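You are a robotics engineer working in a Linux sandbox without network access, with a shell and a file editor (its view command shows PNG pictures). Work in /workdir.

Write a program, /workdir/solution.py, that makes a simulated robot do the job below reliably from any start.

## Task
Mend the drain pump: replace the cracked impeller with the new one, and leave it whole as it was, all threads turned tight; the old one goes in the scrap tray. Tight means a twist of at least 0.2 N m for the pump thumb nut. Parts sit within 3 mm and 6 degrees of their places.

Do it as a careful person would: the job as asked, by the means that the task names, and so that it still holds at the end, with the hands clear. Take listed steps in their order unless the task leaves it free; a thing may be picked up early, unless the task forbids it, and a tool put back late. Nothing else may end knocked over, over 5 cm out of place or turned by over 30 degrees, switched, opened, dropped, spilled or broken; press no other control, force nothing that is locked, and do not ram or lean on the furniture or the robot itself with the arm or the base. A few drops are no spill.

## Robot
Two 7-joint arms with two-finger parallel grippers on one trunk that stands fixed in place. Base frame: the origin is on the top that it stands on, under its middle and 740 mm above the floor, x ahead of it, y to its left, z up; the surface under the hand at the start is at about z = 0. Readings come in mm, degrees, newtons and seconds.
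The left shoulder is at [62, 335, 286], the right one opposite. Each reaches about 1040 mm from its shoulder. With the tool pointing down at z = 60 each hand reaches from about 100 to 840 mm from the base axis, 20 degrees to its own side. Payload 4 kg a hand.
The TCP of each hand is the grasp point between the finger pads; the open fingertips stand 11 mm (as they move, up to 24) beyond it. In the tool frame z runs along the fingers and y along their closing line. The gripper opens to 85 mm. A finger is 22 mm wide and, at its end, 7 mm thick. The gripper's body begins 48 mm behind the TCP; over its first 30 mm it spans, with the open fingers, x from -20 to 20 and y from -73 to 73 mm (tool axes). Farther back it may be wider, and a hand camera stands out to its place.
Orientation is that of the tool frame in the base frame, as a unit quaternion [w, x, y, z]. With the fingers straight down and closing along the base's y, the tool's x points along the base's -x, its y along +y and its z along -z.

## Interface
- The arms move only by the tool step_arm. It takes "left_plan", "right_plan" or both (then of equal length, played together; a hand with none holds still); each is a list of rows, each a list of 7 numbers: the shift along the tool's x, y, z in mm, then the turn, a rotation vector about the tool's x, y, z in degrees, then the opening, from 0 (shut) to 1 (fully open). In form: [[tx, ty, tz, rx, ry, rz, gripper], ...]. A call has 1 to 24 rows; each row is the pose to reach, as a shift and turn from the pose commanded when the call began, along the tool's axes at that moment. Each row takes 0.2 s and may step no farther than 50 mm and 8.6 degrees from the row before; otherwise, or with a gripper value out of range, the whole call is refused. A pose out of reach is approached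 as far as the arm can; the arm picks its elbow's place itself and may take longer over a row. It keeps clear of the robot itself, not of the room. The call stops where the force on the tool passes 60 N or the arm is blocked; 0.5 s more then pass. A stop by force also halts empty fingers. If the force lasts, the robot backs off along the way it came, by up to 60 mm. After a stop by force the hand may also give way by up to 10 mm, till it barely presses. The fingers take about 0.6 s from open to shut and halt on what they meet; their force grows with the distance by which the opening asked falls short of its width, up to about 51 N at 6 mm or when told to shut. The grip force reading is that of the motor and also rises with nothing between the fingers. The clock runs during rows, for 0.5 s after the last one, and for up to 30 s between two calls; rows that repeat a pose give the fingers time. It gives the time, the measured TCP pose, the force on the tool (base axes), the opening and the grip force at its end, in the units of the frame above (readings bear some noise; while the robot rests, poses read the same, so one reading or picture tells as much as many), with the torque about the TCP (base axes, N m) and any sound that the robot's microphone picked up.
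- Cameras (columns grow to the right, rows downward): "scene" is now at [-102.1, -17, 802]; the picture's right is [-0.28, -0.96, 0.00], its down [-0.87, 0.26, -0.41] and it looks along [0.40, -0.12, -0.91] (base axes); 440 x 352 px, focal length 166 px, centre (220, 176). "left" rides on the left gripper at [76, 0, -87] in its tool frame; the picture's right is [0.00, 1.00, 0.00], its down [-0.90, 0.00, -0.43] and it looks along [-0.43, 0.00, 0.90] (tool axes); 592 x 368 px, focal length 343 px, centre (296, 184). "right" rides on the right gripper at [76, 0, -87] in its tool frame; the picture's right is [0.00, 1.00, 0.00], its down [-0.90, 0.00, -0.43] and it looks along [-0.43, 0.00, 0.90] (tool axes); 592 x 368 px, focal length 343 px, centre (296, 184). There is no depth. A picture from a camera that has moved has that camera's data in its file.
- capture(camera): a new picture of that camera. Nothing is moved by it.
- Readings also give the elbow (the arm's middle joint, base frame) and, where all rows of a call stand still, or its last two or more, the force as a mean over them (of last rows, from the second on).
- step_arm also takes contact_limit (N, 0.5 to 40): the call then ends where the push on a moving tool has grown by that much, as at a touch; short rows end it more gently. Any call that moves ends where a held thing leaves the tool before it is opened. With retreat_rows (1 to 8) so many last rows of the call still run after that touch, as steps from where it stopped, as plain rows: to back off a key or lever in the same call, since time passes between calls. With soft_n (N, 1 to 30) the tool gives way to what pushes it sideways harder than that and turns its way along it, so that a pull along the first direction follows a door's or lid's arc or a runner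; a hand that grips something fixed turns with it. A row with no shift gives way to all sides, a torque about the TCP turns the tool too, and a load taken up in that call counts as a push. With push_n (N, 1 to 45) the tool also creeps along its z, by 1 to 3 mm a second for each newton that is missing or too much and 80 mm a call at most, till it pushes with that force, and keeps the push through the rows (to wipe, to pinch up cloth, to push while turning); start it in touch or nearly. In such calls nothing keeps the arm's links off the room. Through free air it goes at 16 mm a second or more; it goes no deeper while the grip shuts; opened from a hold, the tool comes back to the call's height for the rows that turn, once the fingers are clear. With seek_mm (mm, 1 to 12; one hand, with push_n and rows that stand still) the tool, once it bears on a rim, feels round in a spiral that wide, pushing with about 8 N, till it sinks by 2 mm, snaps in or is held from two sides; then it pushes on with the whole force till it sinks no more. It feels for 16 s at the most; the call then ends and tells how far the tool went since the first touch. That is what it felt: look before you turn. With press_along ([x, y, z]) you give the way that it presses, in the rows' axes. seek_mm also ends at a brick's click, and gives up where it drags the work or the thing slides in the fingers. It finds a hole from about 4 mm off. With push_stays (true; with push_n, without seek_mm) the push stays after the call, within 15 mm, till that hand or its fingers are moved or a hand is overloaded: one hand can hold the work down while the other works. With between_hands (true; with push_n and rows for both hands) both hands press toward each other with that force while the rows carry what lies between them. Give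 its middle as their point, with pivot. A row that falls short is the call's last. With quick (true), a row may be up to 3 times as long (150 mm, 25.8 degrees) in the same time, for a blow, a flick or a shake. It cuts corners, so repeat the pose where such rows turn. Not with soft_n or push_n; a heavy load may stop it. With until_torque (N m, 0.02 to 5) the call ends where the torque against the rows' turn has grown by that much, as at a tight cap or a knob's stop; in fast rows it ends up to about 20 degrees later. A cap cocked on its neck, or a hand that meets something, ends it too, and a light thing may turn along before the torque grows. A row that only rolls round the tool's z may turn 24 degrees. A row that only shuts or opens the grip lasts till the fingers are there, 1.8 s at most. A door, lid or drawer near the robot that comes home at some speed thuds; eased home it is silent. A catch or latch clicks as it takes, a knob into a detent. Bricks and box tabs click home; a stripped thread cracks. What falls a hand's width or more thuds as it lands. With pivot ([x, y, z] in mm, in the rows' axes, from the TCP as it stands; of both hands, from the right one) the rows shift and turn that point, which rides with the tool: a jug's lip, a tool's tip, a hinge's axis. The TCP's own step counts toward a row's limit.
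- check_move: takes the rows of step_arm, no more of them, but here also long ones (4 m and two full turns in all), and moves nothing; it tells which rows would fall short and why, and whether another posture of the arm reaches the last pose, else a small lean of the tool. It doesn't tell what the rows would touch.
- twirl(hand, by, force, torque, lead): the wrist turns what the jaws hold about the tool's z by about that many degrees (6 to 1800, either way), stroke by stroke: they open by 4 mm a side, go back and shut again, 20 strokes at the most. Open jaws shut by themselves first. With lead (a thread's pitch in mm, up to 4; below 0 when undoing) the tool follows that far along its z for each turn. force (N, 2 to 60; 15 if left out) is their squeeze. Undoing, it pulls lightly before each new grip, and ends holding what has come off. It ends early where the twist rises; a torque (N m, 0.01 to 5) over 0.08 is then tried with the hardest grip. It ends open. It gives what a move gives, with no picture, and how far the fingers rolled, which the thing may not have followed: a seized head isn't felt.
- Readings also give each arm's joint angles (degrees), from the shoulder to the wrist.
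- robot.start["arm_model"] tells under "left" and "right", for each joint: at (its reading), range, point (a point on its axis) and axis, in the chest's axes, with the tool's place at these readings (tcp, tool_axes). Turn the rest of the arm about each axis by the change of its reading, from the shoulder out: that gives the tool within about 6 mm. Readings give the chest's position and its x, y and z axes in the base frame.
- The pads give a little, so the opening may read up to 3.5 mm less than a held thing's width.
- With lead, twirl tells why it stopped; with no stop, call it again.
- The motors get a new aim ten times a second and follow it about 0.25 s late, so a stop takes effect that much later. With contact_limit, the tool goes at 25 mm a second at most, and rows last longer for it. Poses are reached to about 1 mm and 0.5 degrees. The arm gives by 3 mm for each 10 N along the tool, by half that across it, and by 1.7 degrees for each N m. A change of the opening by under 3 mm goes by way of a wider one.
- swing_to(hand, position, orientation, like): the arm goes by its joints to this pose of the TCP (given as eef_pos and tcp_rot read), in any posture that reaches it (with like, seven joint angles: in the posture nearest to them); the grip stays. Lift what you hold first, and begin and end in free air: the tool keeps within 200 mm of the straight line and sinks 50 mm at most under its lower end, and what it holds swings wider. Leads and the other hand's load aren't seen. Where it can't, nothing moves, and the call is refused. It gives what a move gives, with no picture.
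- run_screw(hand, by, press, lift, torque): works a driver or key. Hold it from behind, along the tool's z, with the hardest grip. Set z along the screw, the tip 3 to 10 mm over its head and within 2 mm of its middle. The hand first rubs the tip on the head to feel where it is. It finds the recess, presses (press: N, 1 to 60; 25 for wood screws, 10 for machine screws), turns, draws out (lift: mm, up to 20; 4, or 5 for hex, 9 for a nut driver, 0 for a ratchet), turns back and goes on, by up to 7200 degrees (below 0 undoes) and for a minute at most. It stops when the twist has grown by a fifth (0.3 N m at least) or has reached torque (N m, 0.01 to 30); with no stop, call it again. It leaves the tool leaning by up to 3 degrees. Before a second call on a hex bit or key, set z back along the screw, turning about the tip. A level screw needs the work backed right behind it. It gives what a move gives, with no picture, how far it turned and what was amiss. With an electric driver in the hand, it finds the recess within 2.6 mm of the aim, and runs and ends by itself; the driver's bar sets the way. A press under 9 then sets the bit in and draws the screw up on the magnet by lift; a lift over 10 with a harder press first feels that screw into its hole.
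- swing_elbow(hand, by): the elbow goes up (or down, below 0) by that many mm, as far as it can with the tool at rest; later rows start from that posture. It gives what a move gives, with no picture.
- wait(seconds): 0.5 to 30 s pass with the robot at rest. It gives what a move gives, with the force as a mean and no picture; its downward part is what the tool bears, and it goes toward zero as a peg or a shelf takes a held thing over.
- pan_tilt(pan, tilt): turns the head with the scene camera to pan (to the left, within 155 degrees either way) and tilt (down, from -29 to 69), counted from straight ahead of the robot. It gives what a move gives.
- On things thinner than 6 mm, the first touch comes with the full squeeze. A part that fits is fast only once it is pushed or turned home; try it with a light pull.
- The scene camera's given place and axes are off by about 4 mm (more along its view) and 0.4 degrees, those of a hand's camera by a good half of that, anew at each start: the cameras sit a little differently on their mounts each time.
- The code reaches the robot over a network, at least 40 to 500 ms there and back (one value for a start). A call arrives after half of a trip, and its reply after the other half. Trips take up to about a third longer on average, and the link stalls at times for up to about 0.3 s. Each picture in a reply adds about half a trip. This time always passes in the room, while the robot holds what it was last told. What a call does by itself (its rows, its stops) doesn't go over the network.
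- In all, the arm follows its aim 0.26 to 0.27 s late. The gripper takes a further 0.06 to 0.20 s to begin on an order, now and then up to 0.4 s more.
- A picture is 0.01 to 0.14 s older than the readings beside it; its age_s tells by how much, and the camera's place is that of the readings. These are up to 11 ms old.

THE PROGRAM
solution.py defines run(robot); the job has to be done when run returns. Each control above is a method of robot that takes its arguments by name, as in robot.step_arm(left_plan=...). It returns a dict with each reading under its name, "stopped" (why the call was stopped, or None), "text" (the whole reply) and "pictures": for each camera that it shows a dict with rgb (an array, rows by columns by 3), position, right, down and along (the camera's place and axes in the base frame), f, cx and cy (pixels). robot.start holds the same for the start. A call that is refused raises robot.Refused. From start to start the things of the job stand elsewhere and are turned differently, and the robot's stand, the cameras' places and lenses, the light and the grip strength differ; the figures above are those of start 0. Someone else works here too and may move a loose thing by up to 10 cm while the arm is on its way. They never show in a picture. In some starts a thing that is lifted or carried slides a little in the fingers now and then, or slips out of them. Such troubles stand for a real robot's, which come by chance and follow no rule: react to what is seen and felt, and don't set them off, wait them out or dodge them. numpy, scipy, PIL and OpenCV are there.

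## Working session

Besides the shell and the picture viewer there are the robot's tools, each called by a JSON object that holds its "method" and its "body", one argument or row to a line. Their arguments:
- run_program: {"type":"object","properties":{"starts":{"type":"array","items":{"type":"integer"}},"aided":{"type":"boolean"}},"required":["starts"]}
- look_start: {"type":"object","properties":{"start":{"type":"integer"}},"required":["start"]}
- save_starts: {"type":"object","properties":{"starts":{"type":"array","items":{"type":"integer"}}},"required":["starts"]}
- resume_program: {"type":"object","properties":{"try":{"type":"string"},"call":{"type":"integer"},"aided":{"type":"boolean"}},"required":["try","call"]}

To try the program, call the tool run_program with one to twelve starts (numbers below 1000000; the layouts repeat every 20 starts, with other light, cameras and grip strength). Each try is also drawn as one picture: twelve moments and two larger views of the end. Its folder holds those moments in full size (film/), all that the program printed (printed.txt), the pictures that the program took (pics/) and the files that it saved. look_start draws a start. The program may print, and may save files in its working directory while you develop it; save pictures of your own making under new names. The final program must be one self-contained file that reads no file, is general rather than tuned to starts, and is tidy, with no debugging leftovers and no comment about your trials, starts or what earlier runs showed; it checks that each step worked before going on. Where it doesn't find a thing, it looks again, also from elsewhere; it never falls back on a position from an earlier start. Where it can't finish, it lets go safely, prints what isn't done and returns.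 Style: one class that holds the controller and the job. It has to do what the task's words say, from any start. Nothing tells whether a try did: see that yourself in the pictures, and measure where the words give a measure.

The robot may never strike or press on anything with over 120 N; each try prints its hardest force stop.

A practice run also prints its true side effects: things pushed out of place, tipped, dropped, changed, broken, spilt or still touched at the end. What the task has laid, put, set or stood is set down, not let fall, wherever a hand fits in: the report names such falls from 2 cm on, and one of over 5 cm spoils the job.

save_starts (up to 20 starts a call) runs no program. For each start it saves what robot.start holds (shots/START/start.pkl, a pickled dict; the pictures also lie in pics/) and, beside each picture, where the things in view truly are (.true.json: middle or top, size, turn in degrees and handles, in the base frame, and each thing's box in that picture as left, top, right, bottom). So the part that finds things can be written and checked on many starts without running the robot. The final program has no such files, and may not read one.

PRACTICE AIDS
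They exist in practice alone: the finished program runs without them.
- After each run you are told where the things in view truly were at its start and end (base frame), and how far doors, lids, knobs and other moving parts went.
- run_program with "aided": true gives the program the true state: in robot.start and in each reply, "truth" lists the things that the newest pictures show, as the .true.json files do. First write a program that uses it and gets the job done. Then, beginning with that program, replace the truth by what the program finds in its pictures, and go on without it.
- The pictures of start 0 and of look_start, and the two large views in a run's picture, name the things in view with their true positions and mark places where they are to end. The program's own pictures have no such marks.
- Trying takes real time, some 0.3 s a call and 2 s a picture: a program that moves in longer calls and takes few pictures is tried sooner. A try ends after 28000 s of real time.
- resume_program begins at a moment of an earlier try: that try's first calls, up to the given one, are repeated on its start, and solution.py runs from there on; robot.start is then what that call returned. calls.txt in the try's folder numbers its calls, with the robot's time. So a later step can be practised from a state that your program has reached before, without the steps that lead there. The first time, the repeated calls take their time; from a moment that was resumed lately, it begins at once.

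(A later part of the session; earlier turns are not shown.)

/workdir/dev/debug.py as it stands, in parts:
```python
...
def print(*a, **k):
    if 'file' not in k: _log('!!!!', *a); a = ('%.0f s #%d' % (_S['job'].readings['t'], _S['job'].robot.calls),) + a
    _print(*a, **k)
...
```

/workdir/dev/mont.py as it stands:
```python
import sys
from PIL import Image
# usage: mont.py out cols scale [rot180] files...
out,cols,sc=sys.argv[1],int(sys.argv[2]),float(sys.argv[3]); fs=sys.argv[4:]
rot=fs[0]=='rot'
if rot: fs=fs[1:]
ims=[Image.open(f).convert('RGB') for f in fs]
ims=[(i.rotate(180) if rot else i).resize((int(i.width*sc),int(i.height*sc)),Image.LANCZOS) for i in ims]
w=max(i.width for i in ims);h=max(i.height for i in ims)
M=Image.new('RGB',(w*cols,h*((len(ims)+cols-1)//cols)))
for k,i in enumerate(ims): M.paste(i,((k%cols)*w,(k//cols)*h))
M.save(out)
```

{"method": "run_program", "body": {
  "starts": [3,11,12,4],
  "aided": true
}}

```text
start 3: the program ran to its end; ended at 1016 s after 633 calls; force stops 0; side effects: none; picture: runs/019_start3/film.png
truly, at the start (base frame, mm): drain pump motor middle [209.0, -111.0, 42.0], turned -123.0 degrees; new impeller middle [295.0, 172.0, 13.0], turned -81.0 degrees; pump cover middle [196.0, -103.0, 82.0], turned -123.0 degrees; pump thumb nut middle [183.0, -152.0, 84.0], turned -123.0 degrees; pmp scrap top [316.0, -279.0, 4.0], turned -80.0 degrees; drain pump leaflet middle [578.0, -30.0, 133.0], turned -93.0 degrees; red tea towel middle [350.0, -535.0, 21.0], its own corners [[225.0, -539.0, 1.0], [316.0, -585.0, 1.0], [490.0, -485.0, 1.0], [380.0, -582.0, 23.0]], 19% lying open; scrap tray middle [316.0, -279.0, 7.0], turned -80.0 degrees; spares tray middle [290.0, 202.0, 7.0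], turned -59.0 degrees
truly, at the end (base frame, mm): drain pump motor middle [208.0, -105.0, 42.0], turned -117.0 degrees; new impeller middle [207.0, -105.0, 69.0], turned -117.0 degrees; pump cover middle [195.0, -98.0, 82.0], turned -117.0 degrees; pump thumb nut middle [229.0, -62.0, 84.0], turned -12.0 degrees; pump thumb nut middle [186.0, -148.0, 84.0], turned -43.0 degrees; cracked impeller middle [317.0, -276.0, 13.0], turned -111.0 degrees; pmp scrap top [316.0, -279.0, 4.0], turned -80.0 degrees
1016 s #633 The pump is mended.
1016 s #633 END real 927 s, cpu 35 s, pics 77 calls 633

start 11: the program ran to its end; ended at 1042 s after 716 calls; force stops 0; side effects: none; picture: runs/019_start11/film.png
truly, at the start (base frame, mm): drain pump motor middle [388.0, -133.0, 42.0], turned -78.0 degrees; new impeller middle [282.0, 85.0, 9.0], turned -103.0 degrees; pump cover middle [373.0, -136.0, 82.0], turned -78.0 degrees; pump thumb nut middle [378.0, -86.0, 84.0], turned -78.0 degrees; pump thumb nut middle [398.0, -180.0, 84.0], turned -78.0 degrees; cracked impeller middle [388.0, -133.0, 69.0], turned -78.0 degrees; pmp scrap top [345.0, -369.0, 4.0], turned -111.0 degrees; drain pump leaflet middle [621.0, -92.0, 133.0], turned -90.0 degrees; red tea towel middle [386.0, -571.0, 21.0], its own corners [[260.0, -575.0, 1.0], [351.0, -621.0, 1.0], [525.0, -520.0, 1.0], [416.0, -617.0, 23.0]], 19% lying open; scrap tray middle [345.0, -369.0, 7.0], turned -111.0 degrees; spares tray middle [409.0, 177.0, 7.0], turned -102.0 degrees
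truly, at the end (base frame, mm): drain pump motor middle [381.0, -125.0, 42.0], turned -82.0 degrees; new impeller middle [381.0, -125.0, 69.0], turned -81.0 degrees; pump cover middle [365.0, -127.0, 82.0], turned -82.0 degrees; pump thumb nut middle [374.0, -78.0, 84.0], turned 27.0 degrees; pump thumb nut middle [387.0, -173.0, 84.0], turned 16.0 degrees; cracked impeller middle [343.0, -369.0, 13.0], turned -139.0 degrees; pmp scrap top [345.0, -369.0, 4.0], turned -111.0 degrees
589 s #401 Trouble: the cover does not go down into its place
593 s #404 Trouble: the cover slipped out of the fingers
1042 s #716 The pump is mended.
1042 s #716 END real 988 s, cpu 44 s, pics 95 calls 716

start 12: the program ran to its end; ended at 602 s after 369 calls; force stops 0; side effects: none; picture: runs/019_start12/film.png
truly, at the start (base frame, mm): drain pump motor middle [211.0, 216.0, 42.0], turned -76.0 degrees; new impeller middle [196.0, 410.0, 9.0], turned -42.0 degrees; pump cover middle [196.0, 213.0, 82.0], turned -76.0 degrees; pump thumb nut middle [200.0, 263.0, 84.0], turned -76.0 degrees; pump thumb nut middle [223.0, 170.0, 84.0], turned -76.0 degrees; pmp scrap top [272.0, -23.0, 4.0], turned 134.0 degrees; scrap tray middle [272.0, -23.0, 7.0], turned 134.0 degrees; green glass cloth middle [303.0, 647.0, 22.0], its own corners [[358.0, 699.0, 7.0], [318.0, 600.0, 1.0], [367.0, 617.0, 32.0], [238.0, 773.0, 1.0]], 25% lying open; drain pump leaflet middle [623.0, 158.0, 133.0], turned -91.0 degrees; spares tray middle [321.0, 436.0, 7.0], turned -72.0 degrees
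truly, at the end (base frame, mm): drain pump motor middle [202.0, 226.0, 42.0], turned -72.0 degrees; new impeller middle [196.0, 410.0, 9.0], turned -42.0 degrees; pump cover middle [425.0, 122.0, 24.0], turned -30.0 degrees; pump thumb nut middle [321.0, 120.0, 12.0], turned 29.0 degrees; pump thumb nut middle [351.0, 209.0, 12.0], turned 39.0 degrees; cracked impeller middle [270.0, -25.0, 13.0], turned -77.0 degrees; pmp scrap top [272.0, -23.0, 4.0], turned 134.0 degrees
212 s #124 Trouble: the right hand did not get where it was sent (None)
352 s #210 Trouble: the pump has shifted under the hand
568 s #348 Trouble: something is in the way of the hand
574 s #352 Trouble: something is in the way of the hand
581 s #356 Trouble: something is in the way of the hand
587 s #360 Trouble: something is in the way of the hand
594 s #364 Trouble: something is in the way of the hand
602 s #369 Not done: fit the new impeller; fit the cover; screw the first nut on tight; screw the second nut on tight
602 s #369 END real 493 s, cpu 25 s, pics 46 calls 369

start 4: the program ran to its end; ended at 981 s after 653 calls; force stops 0; side effects: none; picture: runs/019_start4/film.png
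truly, at the start (base frame, mm): drain pump motor middle [154.0, -116.0, 42.0], turned -70.0 degrees; new impeller middle [161.0, 37.0, 9.0], turned 153.0 degrees; pump cover middle [139.0, -121.0, 82.0], turned -70.0 degrees; pump thumb nut middle [137.0, -71.0, 84.0], turned -70.0 degrees; pump thumb nut middle [170.0, -161.0, 84.0], turned -70.0 degrees; pmp scrap top [249.0, -317.0, 4.0], turned -83.0 degrees; drain pump leaflet middle [504.0, -18.0, 133.0], turned -85.0 degrees; red tea towel middle [280.0, -535.0, 21.0], its own corners [[154.0, -539.0, 1.0], [245.0, -585.0, 1.0], [419.0, -485.0, 1.0], [310.0, -582.0, 23.0]], 19% lying open; scrap tray middle [249.0, -317.0, 7.0], turned -83.0 degrees
truly, at the end (base frame, mm): drain pump motor middle [149.0, -118.0, 42.0], turned -63.0 degrees; pump cover middle [136.0, -125.0, 82.0], turned -63.0 degrees; pump thumb nut middle [127.0, -75.0, 84.0], turned 3.0 degrees; pump thumb nut middle [171.0, -160.0, 84.0], turned -25.0 degrees; cracked impeller middle [250.0, -316.0, 13.0], turned -23.0 degrees; pmp scrap top [249.0, -317.0, 4.0], turned -83.0 degrees
981 s #653 The pump is mended.
981 s #653 END real 917 s, cpu 38 s, pics 78 calls 653
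```

```bash
cd /workdir; grep -n "STEP\|!!!!" runs/019_start11/log.txt; echo; awk '/STEP \(.cover/{c++} c>=2' runs/019_start11/log.txt | head -90 | cut -c1-260
```

```text
1:   0.0  STEP () #0
16:  40.5  STEP ('first nut',) #19
45: 228.3  STEP ('second nut',) #144
74: 405.4  STEP ('cover',) #263
86: 441.7  STEP ('cracked impeller',) #288
117: 501.0  STEP ('new impeller',) #328
134: 535.2  STEP ('cover',) #353
169: 589.3  !!!! Trouble: the cover does not go down into its place
175: 593.2  !!!! Trouble: the cover slipped out of the fingers
192: 629.8  STEP ('first nut',) #429
240: 838.0  STEP ('second nut',) #576
287:1036.3  STEP ('left',) #713
289:1042.4  !!!! The pump is mended.
290:1042.4  !!!! END real 988 s, cpu 44 s, pics 95 calls 716

 535.2  STEP ('cover',) #353
 535.2  > fit cover right #353
 535.2    > pick cover right #353
 543.8      pic 49 spot cover True met 0.68 of 3 [0.64 0.47] (243.3 -21.3 0.0 y-150.0 l0.0) TRUE [236.0, -8.0] z0.0 yaw -150.0 tilt 0 0.2s
 546.4      lower short -1.1 (242.7 -20.9 83.9 y119.6 l0.3)
 546.4      pic 50 spot cover True met 0.66 of 3 [0.47 0.46] (243.3 -20.9 0.0 y-150.0 l0.0) TRUE [236.0, -8.0] z0.0 yaw -150.0 tilt 0 0.2s
 551.3      pic 51 hold 0 cover met 0.58 of 1 [] [-0.75 -0.33 53.7 ] (243.3 -20.9 0.0 y-149.9 l0.0) TRUE [236.0, -8.0] z0.0 yaw -150.0 tilt 0 0.1s
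 553.0    > put pump 26 right #365
 557.4      pic 52 hold 2 cover met 0.24 of 1 [] [-0.75 -0.38 61.76] (383.2 -134.0 122.4 y-74.3 l0.1) TRUE [371.0, -138.0] z112.0 yaw -75.0 tilt 11 0.1s
 557.4      pic 52 spot pump True met 0.62 of 3 [0.48 0.34] (384.3 -133.6 0.0 y-74.0 l0.0) TRUE [384.0, -134.0] z0.0 yaw -75.0 tilt 0 0.3s
 559.9      lower short -1.2 (384.6 -133.4 152.6 y-163.8 l0.5)
 559.9      pic 53 hold 2 cover met 0.26 of 1 [] [-0.75 -0.35 61.55] (383.6 -133.8 91.1 y-74.0 l0.2) TRUE [372.0, -137.0] z80.0 yaw -74.0 tilt 11 0.1s
 559.9      pic 53 spot pump True met 0.55 of 3 [0.3  0.29] (383.7 -134.0 0.0 y-74.0 l0.0) TRUE [384.0, -134.0] z0.0 yaw -75.0 tilt 0 0.3s
 562.8      #374 step_arm {'contact_limit': 5.0} [384.4, -133.9, 146.5] F [-0.2, -0.5, 0.3] T 0.01 gap 26.4 q [22, 23, -12, 112, 6, 46, -21] elb [210, -274, 676] ["stopped in row 5 (right hand): the force on the tool changed by as much as was asked; the comman
 564.4      lower short 31.0 (384.4 -133.9 146.5 y-163.7 l0.4)
 565.4      pic 54 hold 2 cover met 0.26 of 1 [] [-0.74 -0.33 62.1 ] (384.0 -134.0 91.4 y-74.0 l0.2) TRUE [372.0, -138.0] z82.0 yaw -74.0 tilt 10 0.1s
 565.4      pic 54 spot pump True met 0.54 of 3 [0.31 0.26] (383.8 -133.8 0.0 y-74.2 l0.0) TRUE [384.0, -134.0] z0.0 yaw -75.0 tilt 0 0.3s
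 568.3      #380 step_arm {'contact_limit': 5.0} [385.3, -133.0, 146.5] F [-0.2, -0.4, 0.0] T -0.02 gap 26.4 q [22, 23, -12, 112, 6, 46, -21] elb [211, -276, 676] ["stopped in row 5 (right hand): the force on the tool changed by as much as was asked; the comma
 570.0      lower short 30.4 (385.3 -133.0 146.5 y-163.7 l0.3)
 571.0      pic 55 hold 2 cover met 0.27 of 1 [] [-0.75 -0.37 61.44] (384.8 -133.4 93.3 y-73.9 l0.1) TRUE [373.0, -137.0] z83.0 yaw -74.0 tilt 10 0.1s
 571.0      pic 55 spot pump True met 0.54 of 3 [0.37 0.3 ] (383.9 -133.7 0.0 y-74.2 l0.0) TRUE [384.0, -134.0] z0.0 yaw -75.0 tilt 0 0.3s
 573.9      #386 step_arm {'contact_limit': 5.0} [386.0, -133.2, 146.9] F [-0.1, -0.6, 0.7] T 0.03 gap 26.4 q [22, 23, -12, 112, 7, 47, -22] elb [214, -275, 672] ["stopped in row 5 (right hand): the force on the tool changed by as much as was asked; the comman
 575.4      lower short 31.5 (386.0 -133.2 146.9 y-163.7 l0.8)
 576.4      pic 56 hold 2 cover met 0.27 of 1 [] [-0.75 -0.34 60.83] (385.2 -133.8 92.7 y-73.6 l0.5) TRUE [373.0, -137.0] z82.0 yaw -74.0 tilt 10 0.1s
 576.4      pic 56 spot pump True met 0.56 of 3 [0.32 0.28] (383.8 -133.6 0.0 y-74.2 l0.0) TRUE [384.0, -134.0] z0.0 yaw -75.0 tilt 0 0.3s
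 579.3      #392 step_arm {'contact_limit': 5.0} [383.8, -134.7, 146.2] F [1.0, 0.0, 0.1] T 0.01 gap 26.4 q [22, 22, -12, 113, 6, 46, -22] elb [207, -276, 676] ["stopped in row 5 (right hand): the force on the tool changed by as much as was asked; the commande
 580.8      lower short 31.4 (383.8 -134.7 146.2 y-164.5 l0.1)
 581.8      pic 57 hold 2 cover met 0.28 of 1 [] [-0.75 -0.26 61.31] (383.8 -134.2 91.7 y-74.5 l0.4) TRUE [371.0, -138.0] z82.0 yaw -75.0 tilt 10 0.1s
 581.8      pic 57 spot pump True met 0.56 of 3 [0.34 0.28] (383.7 -133.7 0.0 y-74.3 l0.0) TRUE [384.0, -134.0] z0.0 yaw -75.0 tilt 0 0.3s
 583.1      #396 step_arm {'contact_limit': 5.0} [384.1, -134.3, 146.3] F [0.1, -0.5, 0.4] T 0.04 gap 26.4 q [22, 23, -12, 112, 6, 46, -21] elb [212, -273, 674] ["stopped in row 5 (right hand): the force on the tool changed by as much as was asked; the command
 584.7      lower short 31.0 (384.1 -134.3 146.3 y-163.9 l0.7)
 585.7      pic 58 hold 2 cover met 0.28 of 1 [] [-0.75 -0.06 60.93] (382.7 -135.1 92.1 y-73.9 l0.4) TRUE [371.0, -138.0] z82.0 yaw -74.0 tilt 9 0.1s
 585.7      pic 58 spot pump True met 0.50 of 3 [0.37 0.3 ] (383.8 -133.9 0.0 y-74.2 l0.0) TRUE [384.0, -134.0] z0.0 yaw -75.0 tilt 0 0.3s
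 587.1      #400 step_arm {'contact_limit': 5.0} [384.1, -133.0, 146.4] F [-0.1, -1.1, -0.2] T 0.02 gap 26.4 q [23, 22, -12, 112, 7, 46, -22] elb [211, -273, 675] ["stopped in row 3 (right hand): the force on the tool changed by as much as was asked; the comma
 588.3      lower short 31.5 (384.1 -133.0 146.4 y-164.5 l0.5)
 589.3  !!!! Trouble: the cover does not go down into its place
 589.3  > free_the_hand right #401
 589.3    free place cover [246. -18.]
 589.3    > put 0 right #401
 590.3      #403 step_arm {} [245.7, -17.8, 192.1] F [0.0, -0.6, 0.4] T 0.01 gap 13.7 q [38, 18, -27, 111, 10, 54, -10] elb [164, -258, 685] ['heard: thud']
 592.1      #404 step_arm {'contact_limit': 8} [245.3, -17.6, 187.3] F [-0.1, 0.8, -0.8] T -0.01 gap 0.0 q [38, 18, -27, 111, 11, 53, -10] elb [166, -255, 684] ['stopped in row 3 (right hand): the held thing left the tool; the commanded pose is now the measure
 593.2  !!!! Trouble: the cover slipped out of the fingers
 593.2  > free_the_hand right #404
 594.4  > fit cover right #405
 594.4    > pick cover right #405
 598.2      pic 59 spot cover True met 0.55 of 6 [0.51 0.51 0.22 0.2 ] (245.0 -26.8 0.0 y-34.7 l0.0) TRUE [235.0, -38.0] z0.0 yaw -43.0 tilt 0 1.4s
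 601.9      pic 60 spot cover True met 0.69 of 9 [0.6  0.49 0.49 0.49] (244.8 -26.8 0.0 y-42.5 l0.0) TRUE [235.0, -38.0] z0.0 yaw -43.0 tilt 0 3.4s
 601.9      pic 61 spot cover True met 0.69 of 3 [0.49 0.48] (244.8 -26.9 0.0 y-42.5 l0.0) TRUE [235.0, -38.0] z0.0 yaw -43.0 tilt 0 0.2s
 611.2      pic 62 hold 0 cover met 0.63 of 1 [] [ 0.01  0.23 53.1 ] (244.4 -26.9 0.0 y-42.4 l0.0) TRUE [234.0, -38.0] z0.0 yaw -43.0 tilt 0 0.1s
 613.0    > put pump 26 right #417
 616.3      pic 63 hold 2 cover met 0.53 of 1 [] [ 0.01 -0.25 53.  ] (385.8 -134.8 129.6 y-74.1 l0.4) TRUE [371.0, -139.0] z129.0 yaw -74.0 tilt 0 0.1s
 616.3      pic 63 spot pump True met 0.73 of 3 [0.52 0.51] (383.6 -133.5 0.0 y-74.3 l0.0) TRUE [384.0, -134.0] z0.0 yaw -75.0 tilt 0 0.3s
 619.0      pic 64 hold 2 cover met 0.58 of 1 [] [ 0.01 -0.21 52.59] (380.6 -131.9 93.2 y-74.1 l0.3) TRUE [366.0, -136.0] z93.0 yaw -74.0 tilt 0 0.1s
 619.0      pic 64 spot pump True met 0.64 of 3 [0.41 0.37] (383.7 -133.3 0.0 y-74.3 l0.0) TRUE [384.0, -134.0] z0.0 yaw -75.0 tilt 0 0.3s
 621.9      #426 step_arm {'contact_limit': 5.0} [383.9, -133.0, 111.2] F [0.1, -0.4, 0.0] T 0.03 gap 26.4 q [24, 26, -9, 115, 6, 39, -22] elb [228, -259, 664] ["stopped in row 22 (right hand): the force on the tool changed by as much as was asked; the command
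 627.2      lower short 4.6 (383.9 -133.0 111.2 y-164.8 l0.2)
 629.8    pic 65 spot pump True met 0.61 of 3 [0.46 0.45] (383.9 -133.0 0.0 y-74.4 l0.0) TRUE [384.0, -134.0] z0.0 yaw -75.0 tilt 0 0.3s
 629.8    pic 65 fitted cover met 0.71 of 1 [] (-0.1 -0.1 57.5 y0.0 l0.0) TRUE [369.0, -137.0] z58.0 yaw -75.0 tilt 0
 629.8  STEP ('first nut',) #429
 629.8  > fasten first nut right #429
 629.8    > fit first nut right #429
 629.8      > pick first nut right #429
 635.8        lower short 1.4 (410.5 17.6 103.9 y-120.0 l0.1)
 636.8        pic 66 spot first nut True met 0.92 of 1 [] (409.9 17.3 0.0 y-150.2 l0.0) TRUE [410.0, 17.0] z0.0 yaw 70.0 tilt 0 0.1s
 639.5        pic 67 spot first nut True met 0.79 of 1 [] (410.0 17.1 0.0 y-150.2 l0.0) TRUE [410.0, 17.0] z0.0 yaw 70.0 tilt 0 0.1s
 645.5        pic 68 hold 0 first nut met 0.63 of 1 [] [-1.27 -0.15 32.8 ] (409.7 16.8 -0.0 y-150.2 l0.0) TRUE [410.0, 17.0] z0.0 yaw 71.0 tilt 0 0.0s
 647.3      > put pump 6 right #443
 649.9        pic 69 hold 2 first nut met 0.55 of 1 [] [-1.27 -0.36 33.18] (370.0 -87.8 131.7 y-164.6 l0.4) TRUE [371.0, -88.0] z132.0 yaw 56.0 tilt 0 0.0s
 649.9        pic 69 spot pump True met 0.66 of 3 [0.48 0.41] (383.7 -133.4 0.0 y-74.3 l0.0) TRUE [384.0, -134.0] z0.0 yaw -75.0 tilt 0 0.3s
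 652.6        pic 70 hold 2 first nut met 0.57 of 1 [] [-1.27 -0.19 32.5 ] (370.9 -86.6 92.3 y-164.5 l0.1) TRUE [371.0, -87.0] z92.0 yaw 57.0 tilt 0 0.0s
 652.6        pic 70 spot pump True met 0.60 of 3 [0.46 0.44] (383.9 -133.8 0.0 y-74.3 l0.0) TRUE [384.0, -134.0] z0.0 yaw -75.0 tilt 0 0.3s
 654.7        #451 step_arm {'contact_limit': 5.0} [371.9, -86.1, 110.6] F [0.6, -0.7, 1.0] T 0.02 gap 25.0 q [26, 28, -16, 112, 12, 41, -4] elb [240, -244, 658] ["stopped in row 9 (right hand): the force on the tool changed by as much as was asked; the comman
 657.1        lower short 4.1 (371.9 -86.1 110.6 y-134.1 l0.4)
 659.7      pic 71 spot pump True met 0.66 of 3 [0.51 0.45] (384.3 -133.0 0.0 y-74.4 l0.0) TRUE [384.0, -133.0] z0.0 yaw -75.0 tilt 0 0.3s
 659.7      pic 71 fitted first nut met 0.78 of 1 [] (-48.0 -0.0 78.2 y-90.0 l0.0) TRUE [372.0, -87.0] z78.0 yaw 57.0 tilt 0
 662.2    #457 swing_to {'hand': 'right'} [327.7, -219.7, 726.4] F [0.0, 0.8, 0.0] T -0.03 gap 40.0 q [21, -16, 1, 52, -2, 99, 2] elb [-40, -376, 691] 
 665.0    #458 swing_to {'hand': 'left'} [371.5, -86.9, 260.1] F [0.6, -0.4, 0.3] T 0.03 gap 44.0 q [54, 31, 2, 74, -1, 76, -89] elb [190, 159, 647] 
 672.4    pic 72 spot pump True met 0.73 of 3 [0.68 0.5 ] (383.8 -133.0 0.0 y-74.8 l0.0) TRUE [384.0, -133.0] z0.0 yaw -75.0 tilt 0 0.4s
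 675.3    pic 73 spot pump True met 0.67 of 3 [0.46 0.43] (383.8 -133.0 0.0 y-74.8 l0.0) TRUE [384.0, -133.0] z0.0 yaw -75.0 tilt 0 0.3s
 688.5    advance 180 z 77.5 (372.0 -85.2 111.0 y36.3 l0.3) gf 13.8 elb [351, 195, 558] nut rel 313 z 89.0 motor [385.0, -131.0, 42.0] -76.0
 698.9    advance 179 z 77.0 (371.7 -86.7 111.2 y36.6 l0.3) gf 13.1 elb [291, 162, 593] nut rel 129 z 89.0 motor [383.0, -134.0, 42.0] -74.0
 709.9    advance 180 z 76.5 (372.1 -85.9 111.0 y36.0 l0.1) gf 12.9 elb [322, 182, 576] nut rel 311 z 89.0 motor [384.0, -132.0, 42.0] -77.0
 713.9    pic 74 spot pump True met 0.60 of 3 [0.56 0.26] (382.9 -131.1 0.0 y-77.4 l0.0) TRUE [384.0, -132.0] z0.0 yaw -77.0 tilt 0 0.3s
 721.0    advance 180 z 76.0 (371.9 -85.2 110.8 y36.5 l0.0) gf 16.0 elb [306, 172, 590] nut rel 134 z 88.0 motor [383.0, -132.0, 42.0] -76.0
 731.8    advance 180 z 75.5 (372.6 -82.9 110.7 y36.4 l0.1) gf 14.4 elb [321, 183, 577] nut rel 315 z 87.0 motor [384.0, -128.0, 42.0] -78.0
 743.2    advance 180 z 75.0 (373.0 -82.7 110.1 y36.4 l0.2) gf 17.2 elb [322, 185, 580] nut rel 144 z 87.0 motor [383.0, -130.0, 42.0] -76.0
 747.5    pic 75 spot pump True met 0.61 of 3 [0.47 0.3 ] (382.7 -129.8 0.0 y-76.4 l0.0) TRUE [383.0, -130.0] z0.0 yaw -76.0 tilt 0 0.3s
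 753.7    advance 180 z 74.5 (372.3 -82.5 110.3 y36.2 l0.1) gf 17.6 elb [321, 185, 581] nut rel 326 z 87.0 motor [383.0, -129.0, 42.0] -77.0
 764.4    advance 180 z 74.0 (370.5 -83.3 109.5 y36.2 l0.3) gf 17.6 elb [305, 173, 589] nut rel 144 z 86.0 motor [381.0, -131.0, 42.0] -75.0
 775.5    advance 180 z 73.5 (372.8 -81.7 110.3 y36.4 l0.5) gf 17.5 elb [303, 171, 590] nut rel 330 z 86.0 motor [383.0, -127.0, 42.0] -80.0
```

```bash
cd /workdir; grep -n "STEP\|!!!!" runs/019_start12/log.txt; echo; grep -n -B12 -A8 "did not get" runs/019_start12/log.txt | cut -c1-260; grep -n -B12 -A8 "has shifted" runs/019_start12/log.txt | cut -c1-260; awk '/STEP \(.new imp/{c++} c>=1' runs/019_start12/log.txt | head -40 | cut -c1-260
```

```text
1:   0.0  STEP () #0
16:  41.0  STEP ('first nut',) #18
39: 211.8  !!!! Trouble: the right hand did not get where it was sent (None)
48: 230.7  STEP ('second nut',) #135
66: 351.5  !!!! Trouble: the pump has shifted under the hand
84: 438.6  STEP ('cover',) #268
96: 472.6  STEP ('cracked impeller',) #292
115: 509.1  STEP ('new impeller',) #316
133: 568.2  !!!! Trouble: something is in the way of the hand
139: 574.5  !!!! Trouble: something is in the way of the hand
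145: 580.9  !!!! Trouble: something is in the way of the hand
151: 587.2  !!!! Trouble: something is in the way of the hand
157: 593.5  !!!! Trouble: something is in the way of the hand
158: 593.5  STEP () #364
160: 596.7  STEP ('right',) #367
162: 602.0  !!!! Not done: fit the new impeller; fit the cover; screw the first nut on tight; screw the second nut on tight
163: 602.0  !!!! END real 493 s, cpu 25 s, pics 46 calls 369

27- 129.3    advance -180 z 75.0 (196.8 264.2 110.7 y-12.7 l0.3) gf 13.2 elb [244, -30, 519] nut rel 34 z 87.0 motor [211.0, 217.0, 42.0] -76.0
28- 133.8    pic 12 spot pump True met 0.71 of 3 [0.44 0.42] (210.6 217.9 0.0 y-75.7 l0.0) TRUE [211.0, 217.0] z0.0 yaw -76.0 tilt 0 0.3s
29- 141.5    advance -180 z 75.5 (198.2 264.9 111.3 y-12.5 l0.3) gf 13.8 elb [248, -32, 513] nut rel 213 z 88.0 motor [209.0, 219.0, 42.0] -76.0
30- 152.1    advance -180 z 76.0 (198.2 265.6 111.1 y-12.4 l0.1) gf 12.7 elb [260, -32, 507] nut rel 34 z 88.0 motor [210.0, 219.0, 42.0] -77.0
31- 163.2    advance -180 z 76.5 (197.2 264.6 111.6 y-12.6 l0.1) gf 12.8 elb [248, -29, 516] nut rel 211 z 89.0 motor [209.0, 219.0, 42.0] -75.0
32- 167.6    pic 13 spot pump True met 0.69 of 3 [0.45 0.4 ] (208.3 218.6 0.0 y-75.0 l0.0) TRUE [209.0, 219.0] z0.0 yaw -75.0 tilt 0 0.3s
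33- 175.2    advance -180 z 77.0 (196.1 265.9 111.0 y-12.2 l0.5) gf 11.9 elb [259, -33, 508] nut rel 31 z 89.0 motor [209.0, 220.0, 42.0] -75.0
34- 186.4    advance -180 z 77.5 (195.6 265.5 112.0 y-11.9 l0.3) gf 13.6 elb [296, -30, 466] nut rel 210 z 90.0 motor [208.0, 219.0, 42.0] -75.0
35- 194.8    advance -180 z 78.0 (196.4 265.6 111.9 y-12.3 l0.3) gf 12.1 elb [294, -31, 466] nut rel 29 z 91.0 motor [209.0, 219.0, 42.0] -75.0
36- 198.9    pic 14 spot pump True met 0.67 of 3 [0.42 0.42] (208.7 219.5 0.0 y-75.1 l0.0) TRUE [209.0, 219.0] z0.0 yaw -75.0 tilt 0 0.3s
37- 206.7    advance -180 z 78.0 (197.6 266.4 112.2 y-12.4 l0.3) gf 12.7 elb [294, -29, 465] nut rel 210 z 92.0 motor [209.0, 219.0, 42.0] -75.0
38- 210.1    pic 15 hold 0 first nut met 0.54 of 1 [] [ 1.16 -0.2  33.3 ] (194.9 266.2 85.9 y-75.1 l0.0) TRUE [195.0, 266.0] z86.0 yaw 135.0 tilt 1 0.0s
39: 211.8  !!!! Trouble: the right hand did not get where it was sent (None)
40- 211.8  > free_the_hand right #124
41- 211.8    free place first nut [321. 120.]
42- 211.8    > put 0 right #124
43- 222.8      lower short -1.3 (320.9 119.0 40.0 y-117.1 l0.3)
44- 222.8      pic 16 hold 2 first nut met 0.66 of 1 [] [ 1.16 -0.14 33.19] (321.2 120.0 6.8 y-179.8 l0.2) TRUE [321.0, 120.0] z7.0 yaw 30.0 tilt 1 0.0s
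45- 225.8      #133 step_arm {'contact_limit': 5.0} [321.1, 119.2, 32.6] F [1.0, 0.2, 0.7] T -0.05 gap 25.9 q [36, 56, -42, 89, 44, 53, -31] elb [341, -134, 529] ["stopped in row 6 (right hand): the force on the tool changed by as much as was asked; the comman
46- 227.8      lower short 3.4 (321.1 119.2 32.6 y-117.6 l0.3)
47- 230.7  > take_off first nut right #135
54- 259.8    advance -180 z 72.5 (222.2 173.4 111.3 y-17.0 l0.2) gf 14.1 elb [316, -106, 532] nut rel 216 z 85.0 motor [209.0, 220.0, 42.0] -74.0
55- 269.1    advance -180 z 73.0 (221.7 173.3 110.9 y-17.2 l0.2) gf 12.1 elb [254, -96, 581] nut rel 41 z 85.0 motor [209.0, 220.0, 42.0] -75.0
56- 281.3    advance -180 z 73.5 (222.0 174.5 110.9 y-17.2 l0.3) gf 12.4 elb [255, -96, 577] nut rel 221 z 86.0 motor [209.0, 221.0, 42.0] -74.0
57- 285.5    pic 20 spot pump True met 0.62 of 3 [0.57 0.35] (208.7 221.2 0.0 y-74.1 l0.0) TRUE [209.0, 221.0] z0.0 yaw -74.0 tilt 0 0.3s
58- 290.4    advance -180 z 74.0 (222.5 174.6 111.4 y-16.8 l0.4) gf 12.9 elb [248, -95, 580] nut rel 41 z 86.0 motor [209.0, 221.0, 42.0] -74.0
59- 301.2    advance -180 z 74.5 (222.9 174.9 111.7 y-16.6 l0.5) gf 13.1 elb [239, -95, 583] nut rel 221 z 87.0 motor [209.0, 221.0, 42.0] -73.0
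60- 312.6    advance -180 z 75.0 (222.1 175.8 110.6 y-17.2 l0.1) gf 12.9 elb [265, -98, 569] nut rel 41 z 87.0 motor [208.0, 222.0, 42.0] -74.0
61- 316.8    pic 21 spot pump True met 0.60 of 3 [0.4  0.29] (207.9 222.8 0.0 y-74.3 l0.0) TRUE [208.0, 222.0] z0.0 yaw -74.0 tilt 0 0.3s
62- 324.3    advance -180 z 75.5 (219.9 176.5 110.7 y-17.1 l0.3) gf 13.6 elb [240, -93, 585] nut rel 222 z 88.0 motor [207.0, 223.0, 42.0] -75.0
63- 335.7    advance -180 z 76.0 (221.9 175.2 111.4 y-17.0 l0.5) gf 12.9 elb [253, -95, 576] nut rel 37 z 88.0 motor [208.0, 220.0, 42.0] -70.0
64- 347.1    advance -180 z 76.5 (219.6 177.6 110.4 y-16.9 l0.3) gf 14.3 elb [248, -92, 580] nut rel 207 z 89.0 motor [202.0, 225.0, 42.0] -73.0
65- 351.5    pic 22 spot pump True met 0.57 of 3 [0.57 0.33] (202.7 225.1 0.0 y-73.0 l0.0) TRUE [203.0, 225.0] z0.0 yaw -73.0 tilt 0 0.3s
66: 351.5  !!!! Trouble: the pump has shifted under the hand
67- 351.5  > free_the_hand right #210
68- 354.3  > take_off second nut right #212
69- 355.2    pic 23 spot pump True met 0.67 of 3 [0.62 0.49] (202.4 225.0 0.0 y-72.8 l0.0) TRUE [203.0, 225.0] z0.0 yaw -73.0 tilt 0 0.3s
70- 358.2    lower short -2.3 (217.4 179.4 136.2 y163.4 l0.2)
71- 358.2    pic 24 spot pump True met 0.65 of 3 [0.5  0.46] (202.5 225.3 0.0 y-72.9 l0.0) TRUE [203.0, 225.0] z0.0 yaw -73.0 tilt 0 0.3s
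72- 372.3    pic 25 spot pump True met 0.58 of 3 [0.4  0.28] (202.7 225.4 0.0 y-73.0 l0.0) TRUE [203.0, 225.0] z0.0 yaw -73.0 tilt 0 0.3s
73- 379.9    advance -180 z 77.0 (216.6 178.5 111.7 y-16.4 l0.3) gf 10.9 elb [239, -95, 582] nut rel 40 z 89.0 motor [202.0, 225.0, 42.0] -73.0
74- 391.3    advance -180 z 77.5 (218.6 178.6 111.3 y-16.1 l0.3) gf 11.5 elb [265, -95, 566] nut rel 219 z 90.0 motor [203.0, 224.0, 42.0] -71.0
 509.1  STEP ('new impeller',) #316
 509.1  > fit new impeller right #316
 509.1    > pick new impeller right #316
 516.2      lower short 1.5 (540.6 -27.6 101.0 y-135.2 l0.1)
 516.2      pic 39 spot new impeller False met 0.35 of 9 [0.32 0.29 0.29 0.27] (540.0 -27.0 0.0 y-0.0 l0.0) TRUE [196.0, 410.0] z0.0 yaw -42.0 tilt 0 0.6s
 516.2      > find new impeller right #320
 521.5        pic 40 spot new impeller False met 0.42 of 12 [0.39 0.39 0.36 0.35] (540.0 -27.0 0.0 y-0.0 l0.0) TRUE [196.0, 410.0] z0.0 yaw -42.0 tilt 0 0.7s
 525.3        pic 41 spot new impeller True met 0.39 of 12 [0.34 0.33 0.31 0.3 ] (542.8 -12.4 0.0 y82.9 l0.0) TRUE [196.0, 410.0] z0.0 yaw -42.0 tilt 0 0.7s
 532.4      lower short 1.7 (542.1 -12.5 101.2 y-142.1 l0.0)
 533.7      pic 42 spot new impeller False met 0.31 of 12 [0.28 0.28 0.28 0.26] (542.8 -12.4 0.0 y82.9 l0.0) TRUE [196.0, 410.0] z0.0 yaw -42.0 tilt 0 0.9s
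 533.7      > find new impeller right #330
 539.1        pic 43 spot new impeller True met 0.44 of 12 [0.37 0.37 0.35 0.33] (548.2 0.3 0.0 y156.9 l0.0) TRUE [196.0, 410.0] z0.0 yaw -42.0 tilt 0 0.7s
 546.1      pic 44 spot new impeller True met 0.38 of 12 [0.35 0.35 0.35 0.34] (562.5 109.6 0.0 y0.3 l0.0) TRUE [196.0, 410.0] z0.0 yaw -42.0 tilt 0 0.8s
 555.7      pic 45 spot new impeller False met 0.28 of 12 [0.24 0.23 0.22 0.2 ] (562.5 109.6 0.0 y0.3 l0.0) TRUE [196.0, 410.0] z0.0 yaw -42.0 tilt 0 0.9s
 555.7      > find new impeller right #342
 562.2        pic 46 spot new impeller True met 0.45 of 12 [0.4  0.37 0.33 0.32] (604.8 115.0 0.0 y66.2 l0.0) TRUE [196.0, 410.0] z0.0 yaw -42.0 tilt 0 0.7s
 564.9      #348 step_arm {'contact_limit': 8} [603.8, 118.6, 108.1] F [-1.3, 1.2, 1.1] T 0.13 gap 84.7 q [39, 67, -2, 29, 2, 83, -19] elb [363, -92, 453] ["stopped in row 12 (right hand): the force on the tool changed by as much as was asked; the commanded po
 568.2      lower short 8.6 (603.8 118.6 108.1 y-158.8 l1.2)
 568.2  !!!! Trouble: something is in the way of the hand
 568.2  > free_the_hand right #348
 571.2  > fit new impeller right #351
 571.2    > pick new impeller right #351
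 571.2      #352 step_arm {'contact_limit': 8} [604.5, 115.5, 108.5] F [-2.0, 0.5, 1.7] T 0.04 gap 84.7 q [39, 66, -2, 30, 2, 82, -19] elb [362, -88, 457] ["stopped in row 12 (right hand): the force on the tool changed by as much as was asked; the commanded po
 574.5      lower short 9.0 (604.5 115.5 108.5 y-158.9 l1.0)
 574.5  !!!! Trouble: something is in the way of the hand
 574.5  > free_the_hand right #352
 577.7  > fit new impeller right #355
 577.7    > pick new impeller right #355
 577.7      #356 step_arm {'contact_limit': 8} [607.6, 117.1, 110.2] F [-2.4, 0.0, 1.2] T 0.04 gap 84.7 q [39, 66, -2, 31, 2, 81, -19] elb [359, -95, 461] ["stopped in row 12 (right hand): the force on the tool changed by as much as was asked; the commanded po
 580.9      lower short 10.7 (607.6 117.1 110.2 y-158.9 l2.2)
 580.9  !!!! Trouble: something is in the way of the hand
 580.9  > free_the_hand right #356
 584.0  > fit new impeller right #359
 584.0    > pick new impeller right #359
 584.0      #360 step_arm {'contact_limit': 8} [606.7, 116.7, 109.2] F [-2.5, -1.1, 2.5] T 0.0 gap 84.7 q [39, 67, -2, 30, 2, 82, -18] elb [361, -92, 453] ["stopped in row 11 (right hand): the force on the tool changed by as much as was asked; the commanded po
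 587.2      lower short 9.7 (606.7 116.7 109.2 y-158.6 l1.5)
 587.2  !!!! Trouble: something is in the way of the hand
 587.2  > free_the_hand right #360
 590.2  > fit new impeller right #363
 590.2    > pick new impeller right #363
```

```bash
cd /workdir; ls runs/019_start12/pics | head -8; python dev/mont.py /tmp/a.jpg 3 0.5 runs/019_start12/fit_0{39,40,41,43,44,46}_spot_new*; python dev/mont.py /tmp/b.jpg 3 0.5 runs/019_start11/fit_0{51,52,53,58}_hold* runs/019_start11/fit_059* runs/019_start11/fit_063_hold*; python - <<'E'
import cv2,glob
f=sorted(glob.glob('/workdir/runs/019_start12/pics/*scene*.png'))
print(f)
im=cv2.imread(f[-1]); cv2.imwrite('/tmp/c.png',cv2.resize(im,None,fx=3,fy=3,interpolation=cv2.INTER_CUBIC))
E
```

```text
000_left.json
000_left.png
000_right.json
000_right.png
000_scene.json
000_scene.png
008_scene.json
008_scene.png
['/workdir/runs/019_start12/pics/000_scene.png', '/workdir/runs/019_start12/pics/008_scene.png']
```

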